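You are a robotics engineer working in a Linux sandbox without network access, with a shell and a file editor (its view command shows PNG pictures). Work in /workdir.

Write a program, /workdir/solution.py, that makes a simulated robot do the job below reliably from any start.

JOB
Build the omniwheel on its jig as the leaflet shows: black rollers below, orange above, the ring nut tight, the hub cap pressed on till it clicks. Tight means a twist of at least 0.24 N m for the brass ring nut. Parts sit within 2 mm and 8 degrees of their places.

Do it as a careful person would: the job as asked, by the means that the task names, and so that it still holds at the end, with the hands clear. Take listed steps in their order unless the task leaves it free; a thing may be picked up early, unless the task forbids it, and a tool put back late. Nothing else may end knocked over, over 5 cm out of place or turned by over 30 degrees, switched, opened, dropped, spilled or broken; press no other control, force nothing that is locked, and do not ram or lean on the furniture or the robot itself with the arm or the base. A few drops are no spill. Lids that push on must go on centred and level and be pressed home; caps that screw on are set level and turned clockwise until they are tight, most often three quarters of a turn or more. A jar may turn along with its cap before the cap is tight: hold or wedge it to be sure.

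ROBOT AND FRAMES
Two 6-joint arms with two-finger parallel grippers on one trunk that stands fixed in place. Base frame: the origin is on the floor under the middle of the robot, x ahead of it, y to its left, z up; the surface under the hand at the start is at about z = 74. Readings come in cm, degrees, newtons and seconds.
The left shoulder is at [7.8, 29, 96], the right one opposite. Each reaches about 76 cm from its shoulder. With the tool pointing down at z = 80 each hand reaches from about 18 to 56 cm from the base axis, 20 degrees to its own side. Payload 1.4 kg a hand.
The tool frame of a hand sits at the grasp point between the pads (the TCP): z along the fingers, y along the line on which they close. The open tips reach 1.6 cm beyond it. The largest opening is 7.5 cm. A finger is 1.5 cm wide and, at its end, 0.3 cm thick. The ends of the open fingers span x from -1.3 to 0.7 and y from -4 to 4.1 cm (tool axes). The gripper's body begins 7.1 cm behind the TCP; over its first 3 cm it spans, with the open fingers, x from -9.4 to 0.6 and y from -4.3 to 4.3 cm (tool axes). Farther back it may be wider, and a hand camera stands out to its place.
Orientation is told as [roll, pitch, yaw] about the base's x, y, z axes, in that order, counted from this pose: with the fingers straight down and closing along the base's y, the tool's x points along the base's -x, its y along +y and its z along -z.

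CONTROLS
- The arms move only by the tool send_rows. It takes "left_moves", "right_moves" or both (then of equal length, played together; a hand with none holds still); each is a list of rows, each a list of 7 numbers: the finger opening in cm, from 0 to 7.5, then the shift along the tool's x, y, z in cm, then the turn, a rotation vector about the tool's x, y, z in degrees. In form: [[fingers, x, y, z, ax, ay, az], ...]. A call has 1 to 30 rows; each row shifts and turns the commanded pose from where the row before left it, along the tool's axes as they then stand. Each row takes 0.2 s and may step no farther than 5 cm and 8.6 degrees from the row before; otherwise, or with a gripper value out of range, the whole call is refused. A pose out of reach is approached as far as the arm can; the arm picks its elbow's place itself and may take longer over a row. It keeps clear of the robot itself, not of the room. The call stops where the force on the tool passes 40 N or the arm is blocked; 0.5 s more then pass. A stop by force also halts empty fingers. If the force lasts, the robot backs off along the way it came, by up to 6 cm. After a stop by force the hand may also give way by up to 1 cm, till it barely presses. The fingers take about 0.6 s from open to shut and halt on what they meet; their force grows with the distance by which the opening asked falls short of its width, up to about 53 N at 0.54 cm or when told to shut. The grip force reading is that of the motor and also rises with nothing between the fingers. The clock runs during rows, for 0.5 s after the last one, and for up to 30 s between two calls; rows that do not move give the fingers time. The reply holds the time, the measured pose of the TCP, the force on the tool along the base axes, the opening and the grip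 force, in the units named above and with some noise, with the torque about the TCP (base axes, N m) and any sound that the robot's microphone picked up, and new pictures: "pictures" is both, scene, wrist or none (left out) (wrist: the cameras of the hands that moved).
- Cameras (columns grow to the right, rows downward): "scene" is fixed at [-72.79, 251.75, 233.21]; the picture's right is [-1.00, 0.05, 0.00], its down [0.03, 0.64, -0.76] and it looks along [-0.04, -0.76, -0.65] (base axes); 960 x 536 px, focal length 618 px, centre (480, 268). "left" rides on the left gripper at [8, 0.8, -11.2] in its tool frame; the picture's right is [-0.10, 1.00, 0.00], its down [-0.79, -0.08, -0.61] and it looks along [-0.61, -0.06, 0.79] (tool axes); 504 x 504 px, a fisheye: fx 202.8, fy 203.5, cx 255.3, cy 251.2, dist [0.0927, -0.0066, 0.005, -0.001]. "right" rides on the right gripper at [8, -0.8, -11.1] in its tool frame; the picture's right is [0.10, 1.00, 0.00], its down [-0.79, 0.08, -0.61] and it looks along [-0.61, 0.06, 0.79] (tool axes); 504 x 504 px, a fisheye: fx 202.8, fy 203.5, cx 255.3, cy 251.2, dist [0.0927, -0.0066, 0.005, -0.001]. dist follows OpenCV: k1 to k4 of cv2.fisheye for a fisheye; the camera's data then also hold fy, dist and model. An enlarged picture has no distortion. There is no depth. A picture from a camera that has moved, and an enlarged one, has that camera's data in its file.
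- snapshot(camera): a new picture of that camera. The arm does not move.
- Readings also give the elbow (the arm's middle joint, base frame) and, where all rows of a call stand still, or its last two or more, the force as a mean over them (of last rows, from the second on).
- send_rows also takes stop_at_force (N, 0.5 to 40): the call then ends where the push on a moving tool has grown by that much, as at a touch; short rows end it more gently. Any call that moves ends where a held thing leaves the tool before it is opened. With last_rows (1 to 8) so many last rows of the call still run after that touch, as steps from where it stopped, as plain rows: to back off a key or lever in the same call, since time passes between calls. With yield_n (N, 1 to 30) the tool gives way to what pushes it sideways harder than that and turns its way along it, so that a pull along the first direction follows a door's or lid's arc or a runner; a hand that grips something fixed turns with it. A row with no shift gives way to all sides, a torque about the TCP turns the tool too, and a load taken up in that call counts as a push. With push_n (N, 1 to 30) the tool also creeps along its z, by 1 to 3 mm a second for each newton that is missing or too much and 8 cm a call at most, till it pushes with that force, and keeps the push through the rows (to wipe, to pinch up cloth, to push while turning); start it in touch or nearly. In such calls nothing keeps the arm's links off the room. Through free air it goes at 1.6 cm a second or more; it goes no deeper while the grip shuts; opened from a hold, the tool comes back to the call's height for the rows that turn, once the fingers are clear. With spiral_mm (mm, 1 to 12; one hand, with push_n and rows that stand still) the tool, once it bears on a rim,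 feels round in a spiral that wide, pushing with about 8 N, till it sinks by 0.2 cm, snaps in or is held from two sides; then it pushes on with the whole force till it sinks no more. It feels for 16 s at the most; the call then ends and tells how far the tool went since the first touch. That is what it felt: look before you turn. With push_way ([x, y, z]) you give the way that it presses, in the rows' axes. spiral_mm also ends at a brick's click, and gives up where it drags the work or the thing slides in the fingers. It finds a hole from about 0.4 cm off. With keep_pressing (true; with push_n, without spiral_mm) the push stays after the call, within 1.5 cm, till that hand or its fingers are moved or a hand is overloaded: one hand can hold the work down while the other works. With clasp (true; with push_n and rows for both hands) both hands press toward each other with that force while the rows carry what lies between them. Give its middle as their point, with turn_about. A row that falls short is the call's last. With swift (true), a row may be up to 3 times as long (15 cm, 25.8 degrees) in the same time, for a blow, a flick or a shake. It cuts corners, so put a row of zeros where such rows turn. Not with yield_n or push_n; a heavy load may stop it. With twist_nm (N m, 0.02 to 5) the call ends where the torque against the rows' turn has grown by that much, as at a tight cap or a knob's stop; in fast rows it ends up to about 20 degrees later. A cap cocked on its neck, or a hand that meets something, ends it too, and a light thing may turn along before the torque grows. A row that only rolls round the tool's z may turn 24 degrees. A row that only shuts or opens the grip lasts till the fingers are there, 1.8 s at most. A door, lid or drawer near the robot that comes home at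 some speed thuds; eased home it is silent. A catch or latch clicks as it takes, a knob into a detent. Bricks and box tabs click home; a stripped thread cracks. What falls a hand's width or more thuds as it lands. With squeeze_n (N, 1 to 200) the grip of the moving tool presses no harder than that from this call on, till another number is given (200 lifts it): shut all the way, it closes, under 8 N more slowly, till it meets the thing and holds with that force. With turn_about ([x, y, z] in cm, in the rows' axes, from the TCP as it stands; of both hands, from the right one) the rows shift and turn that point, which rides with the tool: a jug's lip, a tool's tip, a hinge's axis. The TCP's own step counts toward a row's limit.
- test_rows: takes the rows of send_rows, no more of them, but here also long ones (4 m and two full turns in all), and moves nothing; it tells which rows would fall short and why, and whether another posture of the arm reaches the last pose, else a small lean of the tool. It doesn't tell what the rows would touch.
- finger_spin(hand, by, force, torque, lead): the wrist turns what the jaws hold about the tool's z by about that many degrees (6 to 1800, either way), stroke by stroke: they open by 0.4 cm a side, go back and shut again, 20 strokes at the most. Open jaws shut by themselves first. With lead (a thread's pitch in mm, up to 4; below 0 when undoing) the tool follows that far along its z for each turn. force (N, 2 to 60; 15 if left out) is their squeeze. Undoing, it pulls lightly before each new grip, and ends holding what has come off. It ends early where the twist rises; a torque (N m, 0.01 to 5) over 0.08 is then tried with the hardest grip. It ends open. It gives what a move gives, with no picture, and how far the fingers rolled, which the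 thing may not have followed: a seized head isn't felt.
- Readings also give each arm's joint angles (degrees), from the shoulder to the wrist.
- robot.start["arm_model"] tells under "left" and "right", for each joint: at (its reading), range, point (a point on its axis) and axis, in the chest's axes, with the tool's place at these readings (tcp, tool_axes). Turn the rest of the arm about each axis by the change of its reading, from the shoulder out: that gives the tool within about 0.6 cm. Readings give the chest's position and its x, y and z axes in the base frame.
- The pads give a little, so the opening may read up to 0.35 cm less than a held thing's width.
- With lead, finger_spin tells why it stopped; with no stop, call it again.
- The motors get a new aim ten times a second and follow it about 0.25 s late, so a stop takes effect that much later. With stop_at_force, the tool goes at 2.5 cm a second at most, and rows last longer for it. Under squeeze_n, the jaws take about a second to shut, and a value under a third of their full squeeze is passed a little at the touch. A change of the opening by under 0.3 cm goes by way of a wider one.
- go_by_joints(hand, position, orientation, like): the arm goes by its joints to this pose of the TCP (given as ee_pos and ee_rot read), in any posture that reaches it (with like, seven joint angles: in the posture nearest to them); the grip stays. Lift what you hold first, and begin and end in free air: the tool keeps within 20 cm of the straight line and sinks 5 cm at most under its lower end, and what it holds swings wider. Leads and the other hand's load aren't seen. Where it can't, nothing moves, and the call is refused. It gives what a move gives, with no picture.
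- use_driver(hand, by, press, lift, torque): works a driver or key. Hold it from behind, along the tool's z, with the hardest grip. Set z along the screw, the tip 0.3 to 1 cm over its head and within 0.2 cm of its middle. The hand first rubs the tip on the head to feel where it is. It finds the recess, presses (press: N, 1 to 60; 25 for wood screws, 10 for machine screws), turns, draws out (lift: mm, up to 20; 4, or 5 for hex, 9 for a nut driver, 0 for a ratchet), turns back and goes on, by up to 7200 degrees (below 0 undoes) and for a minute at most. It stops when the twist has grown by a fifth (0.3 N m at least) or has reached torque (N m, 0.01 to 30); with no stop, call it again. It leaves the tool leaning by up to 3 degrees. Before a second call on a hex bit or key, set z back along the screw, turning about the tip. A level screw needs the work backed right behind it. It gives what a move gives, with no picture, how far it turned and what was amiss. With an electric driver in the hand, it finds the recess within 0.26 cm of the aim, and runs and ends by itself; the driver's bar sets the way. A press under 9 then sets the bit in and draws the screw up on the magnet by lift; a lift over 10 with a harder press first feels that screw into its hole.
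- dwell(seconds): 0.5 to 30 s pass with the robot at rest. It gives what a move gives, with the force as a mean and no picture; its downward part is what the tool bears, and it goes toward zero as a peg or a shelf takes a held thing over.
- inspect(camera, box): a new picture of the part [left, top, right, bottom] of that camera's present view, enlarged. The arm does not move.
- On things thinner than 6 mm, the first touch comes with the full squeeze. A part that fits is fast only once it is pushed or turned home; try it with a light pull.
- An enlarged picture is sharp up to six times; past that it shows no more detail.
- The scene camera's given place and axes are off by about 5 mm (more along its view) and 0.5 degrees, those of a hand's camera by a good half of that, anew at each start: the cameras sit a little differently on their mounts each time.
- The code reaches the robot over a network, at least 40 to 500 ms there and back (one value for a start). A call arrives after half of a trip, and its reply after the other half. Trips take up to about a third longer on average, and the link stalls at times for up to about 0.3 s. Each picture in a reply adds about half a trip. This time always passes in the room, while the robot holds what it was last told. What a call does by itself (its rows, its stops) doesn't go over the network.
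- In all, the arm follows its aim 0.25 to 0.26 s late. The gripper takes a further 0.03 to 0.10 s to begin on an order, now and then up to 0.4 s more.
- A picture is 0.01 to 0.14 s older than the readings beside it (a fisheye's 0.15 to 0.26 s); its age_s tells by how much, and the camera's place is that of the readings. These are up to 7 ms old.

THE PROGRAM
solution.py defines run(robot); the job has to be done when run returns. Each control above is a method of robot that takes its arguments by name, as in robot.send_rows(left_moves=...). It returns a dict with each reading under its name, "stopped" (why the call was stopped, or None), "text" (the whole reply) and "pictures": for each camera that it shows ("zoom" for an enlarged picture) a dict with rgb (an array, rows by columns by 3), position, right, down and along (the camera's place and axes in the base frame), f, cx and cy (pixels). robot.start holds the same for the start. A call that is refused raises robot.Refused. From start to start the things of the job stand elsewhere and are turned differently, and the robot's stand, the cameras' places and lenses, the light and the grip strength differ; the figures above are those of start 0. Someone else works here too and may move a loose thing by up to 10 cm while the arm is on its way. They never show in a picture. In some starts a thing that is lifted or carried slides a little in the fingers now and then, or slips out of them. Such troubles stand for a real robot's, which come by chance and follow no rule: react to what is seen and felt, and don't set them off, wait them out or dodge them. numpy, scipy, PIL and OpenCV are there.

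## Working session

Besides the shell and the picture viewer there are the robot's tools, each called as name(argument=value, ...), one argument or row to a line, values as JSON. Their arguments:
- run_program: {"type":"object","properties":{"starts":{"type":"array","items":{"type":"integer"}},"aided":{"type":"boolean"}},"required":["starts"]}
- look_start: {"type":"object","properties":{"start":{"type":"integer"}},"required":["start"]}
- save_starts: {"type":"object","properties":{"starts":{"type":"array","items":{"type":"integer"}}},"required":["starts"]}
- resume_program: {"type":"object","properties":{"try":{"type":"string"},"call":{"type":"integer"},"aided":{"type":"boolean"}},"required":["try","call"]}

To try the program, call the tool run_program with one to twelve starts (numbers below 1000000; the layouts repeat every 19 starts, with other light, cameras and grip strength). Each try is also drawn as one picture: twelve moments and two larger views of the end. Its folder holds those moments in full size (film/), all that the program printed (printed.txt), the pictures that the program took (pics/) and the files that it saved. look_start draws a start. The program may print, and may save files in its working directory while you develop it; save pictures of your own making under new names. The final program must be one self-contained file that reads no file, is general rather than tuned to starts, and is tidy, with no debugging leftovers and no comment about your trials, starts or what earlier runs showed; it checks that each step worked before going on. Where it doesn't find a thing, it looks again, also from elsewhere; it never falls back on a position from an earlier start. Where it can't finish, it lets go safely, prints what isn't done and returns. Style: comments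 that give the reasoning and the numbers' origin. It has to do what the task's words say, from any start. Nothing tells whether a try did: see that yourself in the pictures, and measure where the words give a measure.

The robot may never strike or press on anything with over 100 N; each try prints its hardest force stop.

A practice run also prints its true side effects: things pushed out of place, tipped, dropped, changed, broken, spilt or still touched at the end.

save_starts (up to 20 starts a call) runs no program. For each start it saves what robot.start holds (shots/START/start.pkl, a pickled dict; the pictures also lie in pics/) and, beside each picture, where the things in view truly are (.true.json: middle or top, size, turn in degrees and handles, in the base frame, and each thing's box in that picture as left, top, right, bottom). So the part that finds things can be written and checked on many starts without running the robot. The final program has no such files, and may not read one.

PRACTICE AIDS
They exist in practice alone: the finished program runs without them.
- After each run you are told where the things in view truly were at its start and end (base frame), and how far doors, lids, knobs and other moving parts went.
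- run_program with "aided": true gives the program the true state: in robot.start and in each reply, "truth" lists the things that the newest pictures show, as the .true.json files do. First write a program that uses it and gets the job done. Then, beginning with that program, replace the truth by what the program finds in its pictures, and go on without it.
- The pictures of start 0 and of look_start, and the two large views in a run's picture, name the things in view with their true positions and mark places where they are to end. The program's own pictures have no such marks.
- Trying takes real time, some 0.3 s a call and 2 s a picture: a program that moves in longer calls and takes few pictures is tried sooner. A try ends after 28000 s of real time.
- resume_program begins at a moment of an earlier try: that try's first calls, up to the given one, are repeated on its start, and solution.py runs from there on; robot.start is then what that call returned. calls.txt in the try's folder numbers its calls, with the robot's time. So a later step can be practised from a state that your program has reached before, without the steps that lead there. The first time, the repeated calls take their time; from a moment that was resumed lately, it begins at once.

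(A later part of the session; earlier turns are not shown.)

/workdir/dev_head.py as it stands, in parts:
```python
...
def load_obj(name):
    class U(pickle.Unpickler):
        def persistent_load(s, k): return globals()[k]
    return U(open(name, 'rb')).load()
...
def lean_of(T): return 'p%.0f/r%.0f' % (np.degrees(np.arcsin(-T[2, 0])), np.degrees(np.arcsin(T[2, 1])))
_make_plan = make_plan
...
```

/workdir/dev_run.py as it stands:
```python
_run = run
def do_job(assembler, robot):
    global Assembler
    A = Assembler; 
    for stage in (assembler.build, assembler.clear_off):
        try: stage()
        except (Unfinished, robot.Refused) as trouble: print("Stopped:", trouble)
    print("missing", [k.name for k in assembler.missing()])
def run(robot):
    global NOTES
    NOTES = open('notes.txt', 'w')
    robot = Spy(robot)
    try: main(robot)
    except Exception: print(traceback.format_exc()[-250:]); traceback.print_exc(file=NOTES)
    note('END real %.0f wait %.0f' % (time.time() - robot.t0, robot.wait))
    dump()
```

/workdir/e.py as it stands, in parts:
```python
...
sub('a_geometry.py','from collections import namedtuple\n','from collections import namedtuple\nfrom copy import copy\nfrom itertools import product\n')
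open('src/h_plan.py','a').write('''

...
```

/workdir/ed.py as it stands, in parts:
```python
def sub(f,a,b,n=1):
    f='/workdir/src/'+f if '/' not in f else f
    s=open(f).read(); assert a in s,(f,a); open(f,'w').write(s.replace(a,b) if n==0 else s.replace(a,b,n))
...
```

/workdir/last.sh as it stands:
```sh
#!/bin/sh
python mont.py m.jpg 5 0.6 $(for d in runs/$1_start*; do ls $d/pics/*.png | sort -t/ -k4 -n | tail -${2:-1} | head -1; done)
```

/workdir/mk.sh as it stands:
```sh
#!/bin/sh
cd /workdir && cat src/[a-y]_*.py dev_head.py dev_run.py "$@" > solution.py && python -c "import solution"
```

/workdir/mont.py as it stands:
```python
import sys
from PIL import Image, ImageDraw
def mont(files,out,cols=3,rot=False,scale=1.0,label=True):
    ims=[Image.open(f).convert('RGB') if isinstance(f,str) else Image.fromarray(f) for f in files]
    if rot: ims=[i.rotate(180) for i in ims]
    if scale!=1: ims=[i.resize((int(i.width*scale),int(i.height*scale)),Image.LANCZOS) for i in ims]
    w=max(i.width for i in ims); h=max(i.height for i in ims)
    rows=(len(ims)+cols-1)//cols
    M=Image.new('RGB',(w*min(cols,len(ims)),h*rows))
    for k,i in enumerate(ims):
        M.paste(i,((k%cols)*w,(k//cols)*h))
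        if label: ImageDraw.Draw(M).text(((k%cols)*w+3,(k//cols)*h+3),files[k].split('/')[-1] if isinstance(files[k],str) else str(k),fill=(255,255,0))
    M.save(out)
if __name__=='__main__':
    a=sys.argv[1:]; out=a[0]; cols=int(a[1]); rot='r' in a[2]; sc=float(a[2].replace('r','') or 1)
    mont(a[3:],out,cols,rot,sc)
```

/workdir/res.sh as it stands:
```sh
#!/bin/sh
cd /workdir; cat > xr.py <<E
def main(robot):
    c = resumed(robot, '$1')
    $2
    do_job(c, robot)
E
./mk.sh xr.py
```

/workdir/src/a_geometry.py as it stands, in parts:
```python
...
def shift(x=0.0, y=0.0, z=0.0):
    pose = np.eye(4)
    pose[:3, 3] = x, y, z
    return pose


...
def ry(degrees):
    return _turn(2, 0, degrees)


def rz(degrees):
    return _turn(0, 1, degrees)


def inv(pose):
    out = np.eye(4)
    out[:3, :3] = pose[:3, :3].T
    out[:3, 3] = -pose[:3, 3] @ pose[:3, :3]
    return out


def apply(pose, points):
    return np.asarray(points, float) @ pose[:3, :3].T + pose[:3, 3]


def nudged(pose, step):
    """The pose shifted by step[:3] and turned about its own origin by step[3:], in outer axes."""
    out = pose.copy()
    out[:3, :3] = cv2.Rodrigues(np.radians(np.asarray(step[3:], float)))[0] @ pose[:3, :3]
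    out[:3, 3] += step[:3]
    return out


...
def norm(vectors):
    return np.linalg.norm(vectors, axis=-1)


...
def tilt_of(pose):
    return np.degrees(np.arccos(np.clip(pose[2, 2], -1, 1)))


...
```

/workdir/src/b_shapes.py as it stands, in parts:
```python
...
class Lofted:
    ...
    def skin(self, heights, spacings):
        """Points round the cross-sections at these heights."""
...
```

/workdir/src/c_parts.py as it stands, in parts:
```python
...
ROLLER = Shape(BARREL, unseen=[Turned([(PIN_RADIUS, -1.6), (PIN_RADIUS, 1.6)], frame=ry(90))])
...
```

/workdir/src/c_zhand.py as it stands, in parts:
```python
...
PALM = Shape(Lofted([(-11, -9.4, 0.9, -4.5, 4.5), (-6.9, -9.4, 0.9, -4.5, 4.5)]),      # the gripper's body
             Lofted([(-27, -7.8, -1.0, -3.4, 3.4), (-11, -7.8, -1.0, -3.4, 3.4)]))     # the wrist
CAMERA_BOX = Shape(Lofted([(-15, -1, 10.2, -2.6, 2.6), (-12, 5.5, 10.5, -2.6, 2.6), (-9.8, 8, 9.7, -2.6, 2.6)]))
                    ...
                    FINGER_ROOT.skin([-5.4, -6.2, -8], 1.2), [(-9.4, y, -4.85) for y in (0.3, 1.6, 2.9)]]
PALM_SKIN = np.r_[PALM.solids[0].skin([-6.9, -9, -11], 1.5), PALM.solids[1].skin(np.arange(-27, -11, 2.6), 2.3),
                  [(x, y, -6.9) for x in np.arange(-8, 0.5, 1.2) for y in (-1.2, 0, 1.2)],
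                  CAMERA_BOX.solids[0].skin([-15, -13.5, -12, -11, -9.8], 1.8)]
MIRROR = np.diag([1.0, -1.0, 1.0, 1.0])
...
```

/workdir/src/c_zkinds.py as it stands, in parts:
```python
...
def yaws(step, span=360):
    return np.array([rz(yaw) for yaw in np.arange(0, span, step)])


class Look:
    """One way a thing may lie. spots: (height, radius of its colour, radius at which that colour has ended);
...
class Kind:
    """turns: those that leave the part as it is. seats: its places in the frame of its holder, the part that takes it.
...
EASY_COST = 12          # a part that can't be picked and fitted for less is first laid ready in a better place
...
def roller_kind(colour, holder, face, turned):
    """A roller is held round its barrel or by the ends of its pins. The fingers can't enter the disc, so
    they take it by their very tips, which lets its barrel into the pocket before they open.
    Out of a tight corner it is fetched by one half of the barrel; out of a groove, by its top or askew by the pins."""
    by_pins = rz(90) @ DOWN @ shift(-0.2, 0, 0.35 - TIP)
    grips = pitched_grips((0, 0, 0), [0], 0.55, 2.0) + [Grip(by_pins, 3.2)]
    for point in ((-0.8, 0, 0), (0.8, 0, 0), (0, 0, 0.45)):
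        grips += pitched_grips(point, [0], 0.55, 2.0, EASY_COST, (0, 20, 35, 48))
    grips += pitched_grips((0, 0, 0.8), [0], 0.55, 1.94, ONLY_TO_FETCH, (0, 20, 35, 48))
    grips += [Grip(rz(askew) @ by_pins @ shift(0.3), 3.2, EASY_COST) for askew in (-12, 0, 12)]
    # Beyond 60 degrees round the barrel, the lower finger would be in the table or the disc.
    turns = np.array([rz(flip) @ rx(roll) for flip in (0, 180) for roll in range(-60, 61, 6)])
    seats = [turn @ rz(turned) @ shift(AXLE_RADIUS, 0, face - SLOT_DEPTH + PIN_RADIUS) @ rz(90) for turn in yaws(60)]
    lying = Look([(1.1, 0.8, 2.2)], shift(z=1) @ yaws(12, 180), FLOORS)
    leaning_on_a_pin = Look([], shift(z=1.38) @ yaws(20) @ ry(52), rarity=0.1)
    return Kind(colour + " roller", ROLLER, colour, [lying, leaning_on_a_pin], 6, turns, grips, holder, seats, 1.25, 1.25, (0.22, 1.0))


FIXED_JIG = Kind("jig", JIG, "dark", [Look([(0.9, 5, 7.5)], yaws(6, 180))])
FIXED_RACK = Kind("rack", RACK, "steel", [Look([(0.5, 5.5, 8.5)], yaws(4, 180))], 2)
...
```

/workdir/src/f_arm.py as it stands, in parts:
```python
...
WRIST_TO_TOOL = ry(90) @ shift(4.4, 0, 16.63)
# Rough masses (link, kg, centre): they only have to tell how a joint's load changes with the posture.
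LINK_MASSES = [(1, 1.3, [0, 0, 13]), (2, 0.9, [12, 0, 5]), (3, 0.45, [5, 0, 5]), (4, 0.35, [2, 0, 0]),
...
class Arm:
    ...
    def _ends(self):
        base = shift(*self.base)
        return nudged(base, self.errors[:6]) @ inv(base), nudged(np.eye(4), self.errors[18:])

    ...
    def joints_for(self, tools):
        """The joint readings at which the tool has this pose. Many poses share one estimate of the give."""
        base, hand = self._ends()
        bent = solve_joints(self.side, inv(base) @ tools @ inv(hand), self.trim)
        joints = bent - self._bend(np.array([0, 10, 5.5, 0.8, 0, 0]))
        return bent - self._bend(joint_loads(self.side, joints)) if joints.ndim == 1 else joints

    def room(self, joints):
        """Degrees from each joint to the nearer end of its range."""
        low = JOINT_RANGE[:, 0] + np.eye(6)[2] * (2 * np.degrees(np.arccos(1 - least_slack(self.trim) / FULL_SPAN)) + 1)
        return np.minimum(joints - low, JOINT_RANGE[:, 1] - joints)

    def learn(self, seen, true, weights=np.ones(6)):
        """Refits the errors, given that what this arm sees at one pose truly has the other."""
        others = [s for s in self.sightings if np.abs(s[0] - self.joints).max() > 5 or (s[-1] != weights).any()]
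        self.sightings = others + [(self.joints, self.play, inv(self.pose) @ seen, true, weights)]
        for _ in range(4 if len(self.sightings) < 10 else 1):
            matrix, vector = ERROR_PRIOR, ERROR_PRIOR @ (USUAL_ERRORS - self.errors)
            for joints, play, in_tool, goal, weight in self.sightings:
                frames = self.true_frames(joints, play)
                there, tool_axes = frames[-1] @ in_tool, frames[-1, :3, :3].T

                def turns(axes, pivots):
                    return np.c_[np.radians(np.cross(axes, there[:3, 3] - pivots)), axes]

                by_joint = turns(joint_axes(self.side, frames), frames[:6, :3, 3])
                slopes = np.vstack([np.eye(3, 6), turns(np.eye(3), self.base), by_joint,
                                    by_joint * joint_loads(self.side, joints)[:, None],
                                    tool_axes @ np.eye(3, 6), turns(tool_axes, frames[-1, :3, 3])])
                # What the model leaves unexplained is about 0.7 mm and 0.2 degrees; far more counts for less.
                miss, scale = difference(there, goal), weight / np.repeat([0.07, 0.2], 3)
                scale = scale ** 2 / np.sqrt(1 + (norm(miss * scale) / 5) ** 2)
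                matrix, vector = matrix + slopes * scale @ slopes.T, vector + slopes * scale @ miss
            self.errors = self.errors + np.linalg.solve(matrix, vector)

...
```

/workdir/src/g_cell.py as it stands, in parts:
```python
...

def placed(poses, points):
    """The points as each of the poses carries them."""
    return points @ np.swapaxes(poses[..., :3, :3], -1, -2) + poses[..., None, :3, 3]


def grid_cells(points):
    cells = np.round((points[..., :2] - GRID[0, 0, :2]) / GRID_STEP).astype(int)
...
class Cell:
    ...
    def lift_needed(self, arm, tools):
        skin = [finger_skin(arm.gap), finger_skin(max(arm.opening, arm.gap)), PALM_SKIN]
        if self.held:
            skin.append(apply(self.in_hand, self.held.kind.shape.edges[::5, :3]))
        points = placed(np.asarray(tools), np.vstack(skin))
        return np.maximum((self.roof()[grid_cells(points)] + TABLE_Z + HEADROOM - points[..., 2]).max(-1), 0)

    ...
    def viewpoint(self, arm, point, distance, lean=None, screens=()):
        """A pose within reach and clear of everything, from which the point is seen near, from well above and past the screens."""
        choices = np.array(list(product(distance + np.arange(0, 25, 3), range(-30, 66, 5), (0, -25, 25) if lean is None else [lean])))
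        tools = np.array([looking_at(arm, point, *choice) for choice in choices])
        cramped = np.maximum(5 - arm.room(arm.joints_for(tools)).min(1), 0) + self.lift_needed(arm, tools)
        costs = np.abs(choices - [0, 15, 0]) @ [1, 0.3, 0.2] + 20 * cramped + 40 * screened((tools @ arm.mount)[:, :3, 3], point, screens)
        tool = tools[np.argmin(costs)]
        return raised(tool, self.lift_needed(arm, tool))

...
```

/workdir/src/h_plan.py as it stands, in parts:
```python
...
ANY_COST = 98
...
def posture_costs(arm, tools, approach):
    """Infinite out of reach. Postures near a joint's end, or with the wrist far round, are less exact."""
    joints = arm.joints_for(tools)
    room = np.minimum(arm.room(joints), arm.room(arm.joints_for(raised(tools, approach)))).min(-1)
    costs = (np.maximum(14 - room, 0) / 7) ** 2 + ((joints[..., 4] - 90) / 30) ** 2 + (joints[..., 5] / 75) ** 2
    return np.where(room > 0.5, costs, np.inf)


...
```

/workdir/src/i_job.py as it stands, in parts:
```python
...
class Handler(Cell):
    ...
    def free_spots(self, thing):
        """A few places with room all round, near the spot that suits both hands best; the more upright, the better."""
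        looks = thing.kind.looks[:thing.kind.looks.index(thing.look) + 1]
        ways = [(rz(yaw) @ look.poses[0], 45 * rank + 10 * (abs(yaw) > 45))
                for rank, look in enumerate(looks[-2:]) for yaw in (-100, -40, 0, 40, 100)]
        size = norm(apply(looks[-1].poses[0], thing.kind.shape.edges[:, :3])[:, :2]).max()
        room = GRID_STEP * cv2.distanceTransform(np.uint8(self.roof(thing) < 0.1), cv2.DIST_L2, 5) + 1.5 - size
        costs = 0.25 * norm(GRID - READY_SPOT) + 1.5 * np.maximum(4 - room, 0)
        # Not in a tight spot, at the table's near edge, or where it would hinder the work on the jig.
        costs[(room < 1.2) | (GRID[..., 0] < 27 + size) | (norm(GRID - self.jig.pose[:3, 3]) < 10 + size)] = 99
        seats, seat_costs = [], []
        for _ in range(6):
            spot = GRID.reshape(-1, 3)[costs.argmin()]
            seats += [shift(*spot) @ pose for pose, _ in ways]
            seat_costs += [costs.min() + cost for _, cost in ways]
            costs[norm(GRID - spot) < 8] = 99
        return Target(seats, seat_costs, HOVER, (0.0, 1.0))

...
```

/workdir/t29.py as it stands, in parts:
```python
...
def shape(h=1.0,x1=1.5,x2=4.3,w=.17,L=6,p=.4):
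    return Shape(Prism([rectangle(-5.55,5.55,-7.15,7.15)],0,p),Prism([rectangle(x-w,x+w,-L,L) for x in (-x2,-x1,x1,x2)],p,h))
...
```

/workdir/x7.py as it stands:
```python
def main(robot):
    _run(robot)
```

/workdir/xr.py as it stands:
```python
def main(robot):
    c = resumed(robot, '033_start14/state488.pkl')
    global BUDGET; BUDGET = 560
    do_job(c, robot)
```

```bash
cd /workdir && cp -r src old/src_040b && cat > e1.py <<'E'
from ed import *
sub('src/g_cell.py','''def placed(poses, points):
    """The points as each of the poses carries them."""
    return points @ np.swapaxes(poses[..., :3, :3], -1, -2) + poses[..., None, :3, 3]


''','')
sub('src/a_geometry.py','''def nudged(pose, step):''','''def placed(poses, points):
    """The points as each of the poses carries them."""
    return points @ np.swapaxes(poses[..., :3, :3], -1, -2) + poses[..., None, :3, 3]


def nudged(pose, step):''')
sub('src/c_zhand.py','''PALM_SKIN = np.r_[PALM.solids[0].skin([-6.9, -9, -11], 1.5), PALM.solids[1].skin(np.arange(-27, -11, 2.6), 2.3),
                  [(x, y, -6.9) for x in np.arange(-8, 0.5, 1.2) for y in (-1.2, 0, 1.2)],
                  CAMERA_BOX.solids[0].skin([-15, -13.5, -12, -11, -9.8], 1.8)]''','''CAMERA_SKIN = CAMERA_BOX.solids[0].skin([-15, -13.5, -12, -11, -9.8], 1.8)
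PALM_SKIN = np.r_[PALM.solids[0].skin([-6.9, -9, -11], 1.5), PALM.solids[1].skin(np.arange(-27, -11, 2.6), 2.3),
                  [(x, y, -6.9) for x in np.arange(-8, 0.5, 1.2) for y in (-1.2, 0, 1.2)], CAMERA_SKIN]''')
sub('src/f_arm.py','''# Rough masses (link''','''BEAM_FRONT, BEAM_TOP = 15, 90       # of the beam that carries the shoulders, as the scene picture shows it
# Rough masses (link''')
sub('src/f_arm.py','''    def learn(self, seen, true''','''    def beam_gap(self, tools):
        """How far the hand's camera, which stands out toward the robot, stays off the shoulders' beam."""
        points = placed(inv(self._ends()[0]) @ tools, CAMERA_SKIN)
        return np.maximum(points[..., 0] - BEAM_FRONT, points[..., 2] - BEAM_TOP).min(-1)

    def learn(self, seen, true''')
sub('src/h_plan.py','''    """Infinite out of reach. Postures near a joint's end, or with the wrist far round, are less exact."""
    joints = arm.joints_for(tools)
''','''    """Infinite out of reach or against the robot. Postures near a joint's end, or with the wrist far round, are less exact."""
    joints, gap = arm.joints_for(tools), arm.beam_gap(tools)
''')
sub('src/h_plan.py','''    return np.where(room > 0.5, costs, np.inf)''','''    return np.where((room > 0.5) & (gap > 0), costs + np.maximum(2.5 - gap, 0) ** 2, np.inf)''')
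sub('src/g_cell.py','''        cramped = np.maximum(5 - arm.room(arm.joints_for(tools)).min(1), 0) + self.lift_needed(arm, tools)
''','''        cramped = np.maximum(5 - arm.room(arm.joints_for(tools)).min(1), 0) + self.lift_needed(arm, tools)
        cramped += np.maximum(2.5 - arm.beam_gap(tools), 0)
''')
sub('src/c_zkinds.py','''    leaning_on_a_pin = Look([], shift(z=1.38) @ yaws(20) @ ry(52), rarity=0.1)
    return Kind(colour + " roller", ROLLER, colour, [lying, leaning_on_a_pin], 6, turns, grips, holder, seats, 1.25, 1.25, (0.22, 1.0))
''','''    leaning_on_a_pin = Look([], shift(z=1.38) @ yaws(20) @ ry(52), rarity=0.1)
    stuck_on_end = Look([], shift(z=1.1) @ yaws(360) @ ry(90), rarity=0.1)
    return Kind(colour + " roller", ROLLER, colour, [lying, leaning_on_a_pin, stuck_on_end], 6, turns, grips,
                holder, seats, 1.25, 1.25, (0.22, 1.0))
''')
sub('src/i_job.py','''        looks = thing.kind.looks[:thing.kind.looks.index(thing.look) + 1]
        ways = [(rz(yaw) @ look.poses[0], 45 * rank + 10 * (abs(yaw) > 45))
                for rank, look in enumerate(looks[-2:]) for yaw in (-100, -40, 0, 40, 100)]
        size = norm(apply(looks[-1].poses[0], thing.kind.shape.edges[:, :3])[:, :2]).max()
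''','''        # One grip can give a fallen part a good quarter turn.
        righted = next(look for look in thing.kind.looks if tilt_of(thing.look.poses[0]) - tilt_of(look.poses[0]) < 100)
        ways = [(rz(yaw) @ look.poses[0], 45 * (look is not righted) + 10 * (abs(yaw) > 45))
                for look in dict.fromkeys([righted, thing.look]) for yaw in (-100, -40, 0, 40, 100)]
        size = norm(apply(thing.look.poses[0], thing.kind.shape.edges[:, :3])[:, :2]).max()
''')
E
python e1.py && cat > t6.py <<'E'
from lib import *
import lib
for d in sorted(glob.glob('runs/039_*')+glob.glob('runs/04*')):
    for line in open(d+'/notes.txt'):
        m=re.match(r'\[(\d+) \d+\] PLAN ([a-z ]+) \[ *([-\d.]+) +([-\d.]+)',line)
        if m and float(m[3])<33 and 'NONE' not in line:
            c,thing,target=load_obj(d+'/plan%03d.pkl'%int(m[1]))
            lim=ANY_COST if len(target.seats)>6 else EASY_COST*(1+thing.laid_ready)
            t=time.time(); r=lib._make_plan(c,thing,target,lim); tag=''
            if r is None: r=lib._make_plan(c,thing,c.free_spots(thing),ANY_COST); tag='ASIDE'
            print(d[5:],line.strip()[:110].split('seat')[0],'=>',tag,r and (r[0].arm.name,r[0].grip.width,lean_of(r[0].tool),lean_of(r[1].tool),round(r[1].drop,2),round(float(r[0].arm.beam_gap(r[0].tool)),1)),'%.1f'%(time.time()-t))
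E
python t6.py | sed 's/np.float64//g'
```

```text
039_start110 [118 162] PLAN hub [32.64 23.69 74.06] left w 2.2 open 3.7 drop 0.0 p10/r-0 p10/r0  =>  ('left', 2.2, 'p10/r-0', 'p10/r0', 0.0, 6.4) 0.1
039_start110 [207 291] PLAN grey disc [ 32.77 -11.24  74.09] right w 5.71 open 7.21 drop 0.0 p28/r0 p28/r0  =>  ('right', 5.71, 'p28/r-0', 'p28/r0', 0.0, 9.9) 0.1
039_start110 [236 342] PLAN black roller [30.38  4.83 75.  ] left w 2.0 open 3.5 drop 0.22 p-0/r-0 p-0/r36  =>  ('left', 2.0, 'p-0/r-0', 'p-0/r36', 0.22, 6.5) 0.5
039_start110 [256 378] PLAN black roller [28.87 29.85 75.07] left w 2.0 open 3.5 drop 0.22 p0/r6 p-0/r36  =>  ('left', 2.0, 'p0/r6', 'p-0/r36', 0.22, 5.0) 0.3
039_start110 [471 753] PLAN orange roller [25.69 -2.91 75.91] left w 2.0 open 3.5 drop 0.3 p10/r0 p8/r-36  =>  ('left', 2.0, 'p10/r0', 'p8/r-36', (0.3), 10.3) 1.5
039_start110 [633 1034] PLAN ring nut [25.62 -1.61 74.06] right w 3.36 open 4.86 drop 0.85 p42/r-0 p42/r0  =>  ('right', 3.36, 'p28/r-0', 'p28/r0', 0.85, 2.3) 0.1
039_start111 [144 269] PLAN black roller [28.63 23.45 75.16] left w 2.0 open 3.5 drop 0.22 p-1/r-6 p-0/r36  =>  ('left', 2.0, 'p-1/r-6', 'p-0/r36', 0.22, 7.4) 0.3
039_start111 [212 414] PLAN black roller [31.68  2.97 75.16] right w 2.0 open 3.5 drop 0.22 p41/r6 p30/r42  =>  ('right', 2.0, 'p19/r6', 'p16/r36', (0.26), 2.8) 0.8
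039_start111 [366 752] PLAN orange roller [30.07 -9.98 75.14] right w 3.2 open 4.7 drop 0.77 p-6/r-1 p6/r0  =>  ('right', 3.2, 'p-6/r-1', 'p6/r0', (0.77), 5.4) 1.2
039_start112 [150 229] PLAN black roller [31.09 12.1  74.98] right w 2.0 open 3.5 drop 0.22 p43/r-0 p30/r42  =>  ('right', 2.0, 'p43/r-0', 'p30/r42', 0.22, 4.8) 0.6
039_start112 [448 763] PLAN orange roller [32.08 -7.43 74.92] right w 2.0 open 3.5 drop 0.38 p20/r-0 p17/r-30  =>  ('right', 2.0, 'p20/r-0', 'p17/r-30', (0.38), 2.3) 0.6
039_start112 [492 846] PLAN orange roller [29.64 -0.7  75.01] left w 2.0 open 3.5 drop 0.3 p10/r-6 p8/r-36  =>  ('left', 2.0, 'p-0/r-6', 'p-0/r-30', (0.36), 2.5) 0.8
039_start113 [137 197] PLAN black roller [29.64  3.56 75.12] left w 2.0 open 3.5 drop 0.22 p48/r-0 p34/r-42  =>  ('left', 2.0, 'p-0/r-0', 'p-0/r36', 0.22, 5.4) 0.3
039_start114 [385 658] PLAN white disc [31.94 18.36 74.24] left w 5.71 open 7.21 drop 0.0 p20/r-0 p20/r0  =>  ('left', 5.71, 'p20/r-0', 'p20/r0', 0.0, 2.7) 0.1
039_start114 [819 1518] PLAN hub cap [32.6  -5.11 73.77] right w 2.4 open 3.9 drop 0.15 p34/r-0 p35/r0  =>  ('left', 2.4, 'p9/r-1', 'p10/r0', 0.15, 4.8) 0.7
039_start115 [205 343] PLAN black roller [30.75  8.76 75.07] left w 2.0 open 3.5 drop 0.26 p20/r-6 p16/r-36  =>  ('left', 2.0, 'p10/r-6', 'p8/r-36', (0.25), 3.8) 0.3
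039_start115 [236 395] PLAN black roller [25.85 20.07 75.09] left w 2.0 open 3.5 drop 0.26 p20/r6 p16/r36  =>  ('left', 2.0, 'p20/r6', 'p16/r36', (0.26), 4.7) 0.3
039_start115 [408 714] PLAN orange roller [31.08 -9.19 75.2 ] right w 2.0 open 3.5 drop 0.34 p-0/r-6 p-0/r-30  =>  ('right', 2.0, 'p-0/r-6', 'p-0/r-30', (0.34), 14.3) 1.2
039_start115 [470 820] PLAN orange roller [ 30.47 -39.38  75.2 ] right w 2.0 open 3.5 drop 0.37 p10/r-0 p9/r30  =>  ('right', 2.0, 'p10/r-0', 'p9/r30', (0.37), 8.6) 1.0
039_start115 [480 831] PLAN orange roller [ 21.76 -44.65  75.34] right w 2.0 open 3.5 drop 0.34 p-0/r0 p-0/r30  =>  ('right', 2.0, 'p10/r6', 'p9/r30', (0.37), 5.8) 0.9
039_start116 [182 287] PLAN black roller [30.66 21.47 75.07] left w 2.0 open 3.5 drop 0.22 p34/r6 p25/r-42  =>  ('left', 2.0, 'p-0/r-0', 'p-0/r36', 0.22, 5.8) 0.4
039_start116 [195 305] PLAN black roller [30.55 21.52 75.12] left w 2.0 open 3.5 drop 0.26 p27/r6 p22/r-36  =>  ('left', 2.0, 'p-1/r-0', 'p-0/r36', 0.22, 5.7) 0.4
039_start116 [245 388] PLAN black roller [31.94 10.92 75.07] right w 2.0 open 3.5 drop 0.25 p10/r0 p8/r36  =>  ('right', 2.0, 'p10/r0', 'p8/r36', (0.25), 16.5) 0.9
039_start116 [331 546] PLAN black roller [29.64  8.55 75.07] left w 3.2 open 4.7 drop 0.84 p-6/r-1 p18/r0  =>  ('left', 3.2, 'p-6/r-1', 'p18/r0', (0.84), 10.8) 0.8
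039_start116 [391 651] PLAN orange roller [32.18 -9.03 75.05] left w 2.0 open 3.5 drop 0.3 p9/r0 p8/r36  =>  ('left', 2.0, 'p9/r0', 'p8/r36', (0.3), 5.6) 1.2
039_start116 [417 702] PLAN orange roller [25.04 -7.74 74.93] right w 2.0 open 3.5 drop 0.34 p-0/r-0 p-0/r30  =>  ('right', 2.0, 'p-0/r-0', 'p-0/r30', (0.34), 2.0) 0.4
039_start117 [235 370] PLAN black roller [28.8  29.68 74.99] left w 2.0 open 3.5 drop 0.22 p-0/r-0 p-0/r-36  =>  ('left', 2.0, 'p-0/r-0', 'p-0/r-36', 0.22, 3.7) 0.3
039_start118 [413 655] PLAN orange roller [ 32.09 -23.78  74.98] right w 2.0 open 3.5 drop 0.38 p20/r0 p17/r30  =>  ('right', 2.0, 'p20/r0', 'p17/r30', (0.38), 4.3) 1.0
039_start127 [125 170] PLAN black roller [30.38 15.92 75.08] left w 2.0 open 3.5 drop 0.22 p35/r6 p25/r42  =>  ('left', 2.0, 'p-0/r-0', 'p-0/r-36', 0.22, 6.1) 0.5
040_start119 [163 303] PLAN black roller [32.76 -0.06 74.96] right w 2.0 open 3.5 drop 0.22 p42/r-0 p30/r42  =>  ('right', 2.0, 'p35/r-0', 'p25/r42', 0.22, 2.8) 0.4
040_start119 [311 609] PLAN black roller [32.58  0.23 74.88] left w 3.2 open 4.7 drop 0.81 p-0/r-0 p12/r0  =>  ('left', 3.2, 'p-0/r-0', 'p12/r0', (0.81), 11.5) 0.6
040_start120 [160 262] PLAN black roller [32.99  5.47 75.16] right w 2.0 open 3.5 drop 0.22 p46/r6 p34/r42  =>  ('right', 2.0, 'p26/r6', 'p20/r42', 0.22, 2.4) 0.6
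040_start120 [187 312] PLAN black roller [32.11 -4.82 75.26] left w 2.0 open 3.5 drop 0.22 p39/r-6 p30/r-42  =>  ('left', 2.0, 'p26/r-6', 'p20/r-42', 0.22, 2.7) 0.6
040_start120 [208 353] PLAN black roller [28.12 13.95 75.04] left w 2.0 open 3.5 drop 0.22 p-0/r-6 p-0/r36  =>  ('left', 2.0, 'p-15/r6', 'p-11/r-42', 0.22, 5.2) 0.2
040_start120 [383 663] PLAN orange roller [27.63  1.17 75.13] left w 2.0 open 3.5 drop 0.3 p10/r-0 p8/r-36  =>  ('left', 2.0, 'p10/r-0', 'p8/r-36', (0.3), 9.1) 0.9
040_start120 [772 1431] PLAN hub cap [ 29.91 -28.49  74.22] right w 2.4 open 3.9 drop 0.15 p9/r0 p10/r0  =>  ('right', 2.4, 'p9/r1', 'p10/r0', 0.15, 3.0) 0.1
040_start121 [133 220] PLAN grey disc [ 32.31 -17.77  74.15] right w 5.71 open 7.21 drop 0.0 p28/r-0 p28/r0  =>  ('right', 5.71, 'p28/r-0', 'p28/r0', 0.0, 6.2) 0.1
040_start121 [455 801] PLAN orange roller [32.71 -7.43 75.07] right w 2.0 open 3.5 drop 0.34 p-0/r6 p-0/r30  =>  ('right', 2.0, 'p-0/r6', 'p-0/r30', (0.34), 7.8) 0.8
040_start122 [155 226] PLAN black roller [31.55 -0.1  75.11] left w 2.0 open 3.5 drop 0.22 p48/r-0 p34/r42  =>  ('left', 2.0, 'p35/r-0', 'p25/r42', 0.22, 2.1) 0.7
040_start122 [180 265] PLAN black roller [30.5  28.55 75.05] left w 2.0 open 3.5 drop 0.22 p-0/r-6 p-0/r36  =>  ('left', 2.0, 'p-0/r-6', 'p-0/r36', 0.22, 7.0) 0.4
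040_start122 [356 562] PLAN orange roller [29.78  7.19 75.14] left w 2.0 open 3.5 drop 0.3 p10/r-6 p8/r36  =>  ('left', 2.0, 'p10/r-6', 'p8/r36', (0.3), 2.9) 0.9
040_start122 [696 1240] PLAN hub cap [29.84 -9.08 73.76] right w 2.4 open 3.9 drop 0.15 p24/r0 p25/r0  =>  ('left', 2.4, 'p9/r-0', 'p10/r0', 0.15, 2.7) 0.6
040_start122 [701 1245] PLAN hub cap [29.75 -9.19 74.01] left w 2.4 open 3.9 drop 0.15 p10/r-1 p10/r0  =>  ('right', 2.4, 'p24/r0', 'p25/r0', 0.15, 3.2) 0.1
040_start123 [134 196] PLAN black roller [28.45 26.26 75.14] left w 2.0 open 3.5 drop 0.22 p-1/r6 p-0/r-36  =>  ('left', 2.0, 'p-1/r6', 'p-0/r-36', 0.22, 8.2) 0.4
040_start123 [266 425] PLAN black roller [32.66  2.97 75.19] left w 2.0 open 3.5 drop 0.26 p42/r-0 p33/r-36  =>  ('left', 2.0, 'p42/r-0', 'p33/r-36', (0.26), 3.0) 0.4
040_start123 [327 527] PLAN orange roller [31.7  14.7  75.18] left w 2.0 open 3.5 drop 0.3 p10/r6 p8/r-36  =>  ('left', 2.0, 'p10/r6', 'p8/r-36', (0.3), 13.9) 1.0
040_start124 [351 629] PLAN white disc [28.08  4.77 74.34] left w 5.71 open 7.21 drop 0.0 p20/r-0 p20/r0  =>  ('left', 5.71, 'p10/r-0', 'p10/r0', 0.0, 2.7) 0.1
040_start124 [421 766] PLAN orange roller [30.11 -9.91 75.11] right w 2.0 open 3.5 drop 0.34 p-1/r-6 p-0/r30  =>  ('right', 2.0, 'p-1/r-6', 'p-0/r30', (0.34), 11.2) 1.0
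040_start125 [369 664] PLAN orange roller [31.91 -5.14 75.14] left w 2.0 open 3.5 drop 0.3 p10/r0 p8/r36  =>  ('left', 2.0, 'p10/r0', 'p8/r36', (0.3), 7.2) 1.2
040_start126 [155 270] PLAN black roller [31.84 20.89 75.03] left w 2.0 open 3.5 drop 0.22 p35/r-0 p25/r42  =>  ('left', 2.0, 'p-0/r-0', 'p-0/r36', 0.22, 4.7) 0.2
040_start126 [161 278] PLAN black roller [31.77 21.01 75.19] left w 2.0 open 3.5 drop 0.22 p27/r-6 p20/r42  =>  ('left', 2.0, 'p-1/r-0', 'p-0/r36', 0.22, 4.6) 0.3
040_start126 [313 561] PLAN black roller [31.85 20.92 75.15] left w 3.2 open 4.7 drop 0.86 p-12/r-0 p24/r0  =>  ('left', 3.2, 'p-12/r-0', 'p24/r0', (0.86), 12.7) 0.4
040_start135 [189 329] PLAN black roller [30.75 21.39 75.08] left w 2.0 open 3.5 drop 0.22 p34/r6 p25/r-42  =>  ('left', 2.0, 'p-0/r-0', 'p-0/r36', 0.22, 5.8) 0.4
040_start135 [239 423] PLAN black roller [31.97 10.77 75.07] right w 2.0 open 3.5 drop 0.25 p10/r0 p8/r36  =>  ('right', 2.0, 'p10/r0', 'p8/r36', (0.25), 16.5) 0.9
040_start135 [313 578] PLAN black roller [29.89  8.46 75.08] right w 2.0 open 3.5 drop 0.26 p41/r6 p33/r36  =>  ('left', 3.2, 'p-18/r-1', 'p18/r0', (0.84), 9.2) 0.7
040_start135 [405 768] PLAN orange roller [25.12 -7.94 74.98] right w 2.0 open 3.5 drop 0.34 p-0/r-0 p-0/r30  =>  ('right', 2.0, 'p-0/r6', 'p-0/r30', (0.34), 3.2) 0.4
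040_start136 [200 343] PLAN black roller [31.65 -5.55 75.24] left w 2.0 open 3.5 drop 0.22 p47/r-6 p34/r-42  =>  ('right', 2.0, 'p-0/r6', 'p-0/r36', 0.22, 5.5) 0.5
040_start136 [224 392] PLAN black roller [28.73 29.94 75.02] left w 2.0 open 3.5 drop 0.22 p-0/r-0 p-0/r-36  =>  ('left', 2.0, 'p-0/r-0', 'p-0/r-36', 0.22, 3.7) 0.3
040_start146 [127 185] PLAN black roller [30.42 15.79 75.08] left w 2.0 open 3.5 drop 0.22 p35/r6 p25/r42  =>  ('left', 2.0, 'p0/r-0', 'p-0/r-36', 0.22, 6.1) 0.5
```

```bash
cd /workdir && ./last.sh 040; ./res.sh 040_start146/state320.pkl "global BUDGET; BUDGET = 400"
```

```text
(no output)
```

View /workdir/m.jpg

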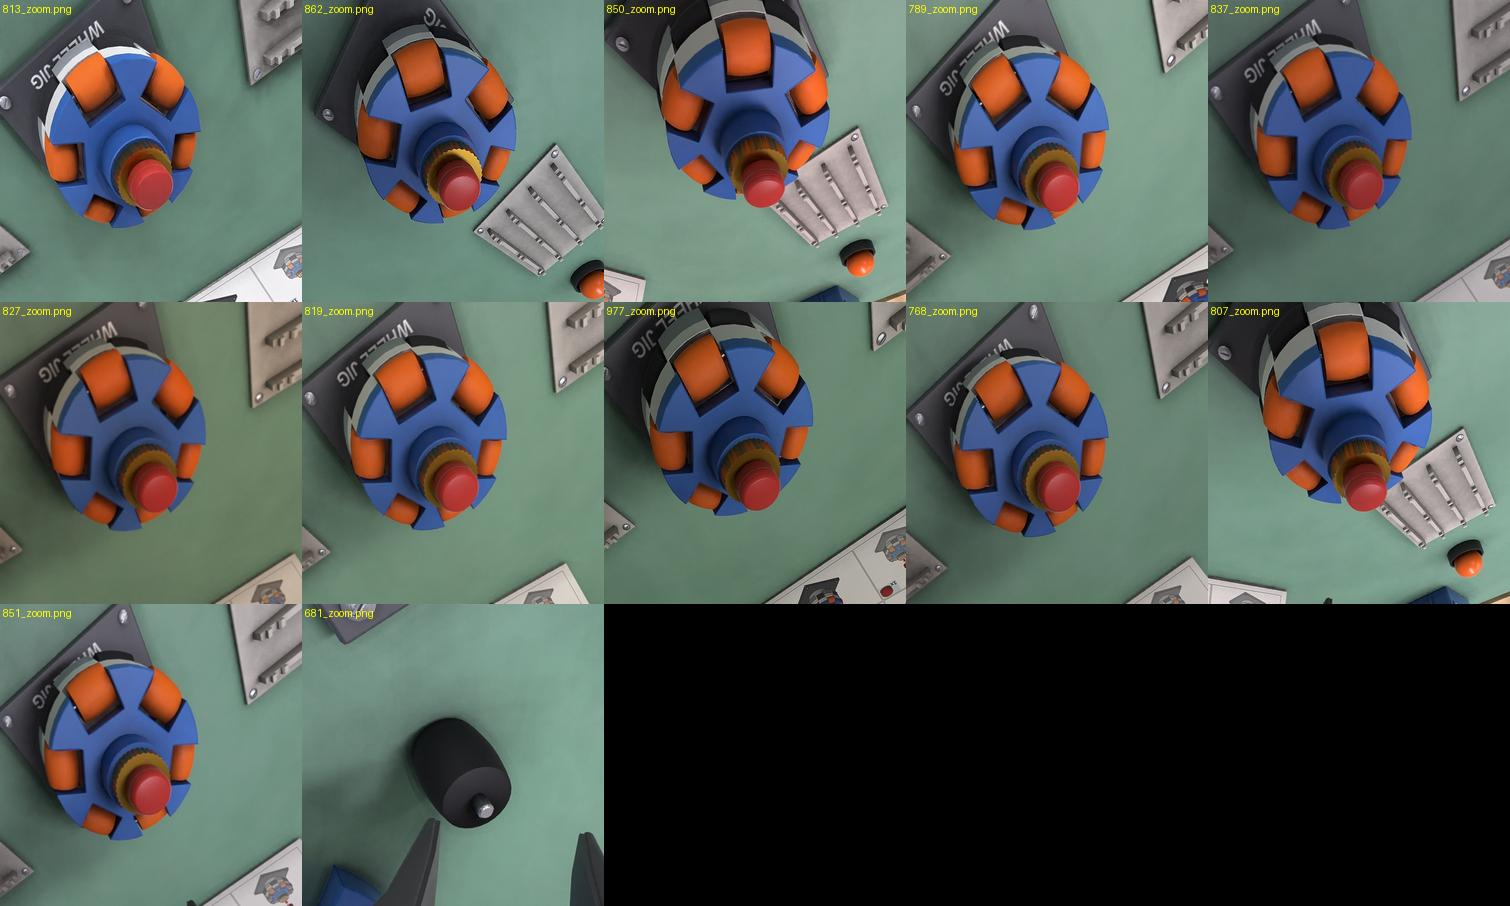

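resume_program(
  try="040_start146",
  call=320,
)

```text
start 146: the program ran to its end; ended at 676 s after 80 calls; force stops 1, the hardest at 40 N; side effects: omni middle is still touched; picture: runs/041_start146/film.png
truly, at the start (base frame, cm): wheel hub middle [36.9, 13.4, 78.2], turned -46.0 degrees; grey lower disc middle [61.7, 38.0, 74.6], turned -160.0 degrees; white middle disc middle [59.5, 16.0, 75.1], turned 5.0 degrees; blue top disc middle [60.4, -3.3, 75.3], turned -81.0 degrees; black barrel roller middle [30.1, 15.2, 75.0], turned 131.0 degrees; black barrel roller middle [40.0, 22.3, 75.0], turned 101.0 degrees; black barrel roller middle [44.4, 19.6, 75.0], turned -86.0 degrees; black barrel roller middle [38.6, 27.7, 75.0], turned 27.0 degrees; black barrel roller middle [39.1, -2.0, 75.0], turned 83.0 degrees; orange barrel roller middle [41.4, 5.9, 75.0], turned -80.0 degrees; orange barrel roller middle [70.7, -0.7, 75.0], turned 117.0 degrees; orange barrel roller middle [47.9, -14.2, 76.0], turned -45.0 degrees; orange barrel roller middle [39.3, -19.8, 75.0], turned -78.0 degrees; orange barrel roller middle [38.2, -7.6, 75.0], turned -67.0 degrees; brass ring nut middle [38.6, 6.6, 74.4], turned -22.0 degrees; red hub cap middle [58.7, -18.5, 74.6], turned -124.0 degrees
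truly, at the end (base frame, cm): wheel hub middle [48.0, 9.9, 80.6], turned -30.0 degrees; grey lower disc middle [48.0, 10.0, 77.7], turned -149.0 degrees; white middle disc middle [59.5, 15.9, 75.1], turned 4.0 degrees; blue top disc middle [60.4, -3.3, 75.3], turned -81.0 degrees; black barrel roller middle [44.6, 7.9, 78.2], turned 121.0 degrees; black barrel roller middle [47.9, 13.9, 78.2], turned -179.0 degrees; black barrel roller middle [48.0, 5.9, 78.2], turned 1.0 degrees; black barrel roller middle [44.5, 11.9, 78.2], turned 62.0 degrees; black barrel roller middle [51.4, 12.0, 78.2], turned 121.0 degrees; black barrel roller middle [51.5, 8.0, 78.2], turned 61.0 degrees; orange barrel roller middle [69.3, 7.3, 75.0], turned -131.0 degrees; orange barrel roller middle [41.4, 5.9, 75.0], turned -80.0 degrees; orange barrel roller middle [70.7, -0.7, 75.0], turned 117.0 degrees; orange barrel roller middle [47.9, -14.2, 76.0], turned -45.0 degrees; orange barrel roller middle [39.3, -19.8, 75.0], turned -78.0 degrees; orange barrel roller middle [38.2, -7.6, 75.0], turned -67.0 degrees
^^^^^^^^^^^^^^^^^^^^^^^^^^^^^^^^^^^^^^^^^^^^^^
  File "solution.py", line 2209, in call
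    if s.n >= BUDGET: raise RuntimeError('call budget used up')
                      ^^^^^^^^^^^^^^^^^^^^^^^^^^^^^^^^^^^^^^^^^
RuntimeError: call budget used up
```

```bash
cd /workdir && grep -E "PLAN|INSTALLED|!" runs/041_start146/notes.txt | cut -c1-160; ./mk.sh x7.py; cp -r src old/src_042
```

```text
[322 528] PLAN black roller [57.31  5.04 75.18] NONE 0.0s
[322 528] PLAN black roller [57.31  5.04 75.18] NONE 0.0s
[322 528] PLAN black roller [57.31  5.04 75.18] NONE 0.0s
[334 558] PLAN black roller [58.13  5.7  75.15] left w 3.2 open 4.7 drop 0.81 p36/r0 p12/r0 seat 5 [ 3.46 -2.01  4.17] 0.6s
[336 562] !nopick
[338 566] PLAN black roller [57.85  5.78 75.58] left w 2.0 open 3.5 drop 0.94 p43/r-7 p-15/r0 seat 5 [ 3.46 -2.01  4.17] 1.0s
[353 590] !nopick
[355 592] PLAN black roller [57.82  5.7  75.45] NONE 0.9s
[355 592] PLAN black roller [57.82  5.7  75.45] left w 2.0 open 3.5 drop 0.0 p-23/r0 p35/r-6 seat 1 [-12.31 -10.2    1.  ] 0.5s
[368 621] PLAN black roller [35.89  0.04 75.2 ] left w 3.2 open 4.7 drop 0.81 p-6/r-0 p12/r0 seat 5 [ 3.46 -2.01  4.17] 0.5s
[389 657] INSTALLED black roller
[391 662] PLAN white disc [59.77 15.87 74.19] left w 5.71 open 7.21 drop 0.0 p20/r-0 p20/r0 seat 0 [0.   0.   4.45] 0.0s
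```

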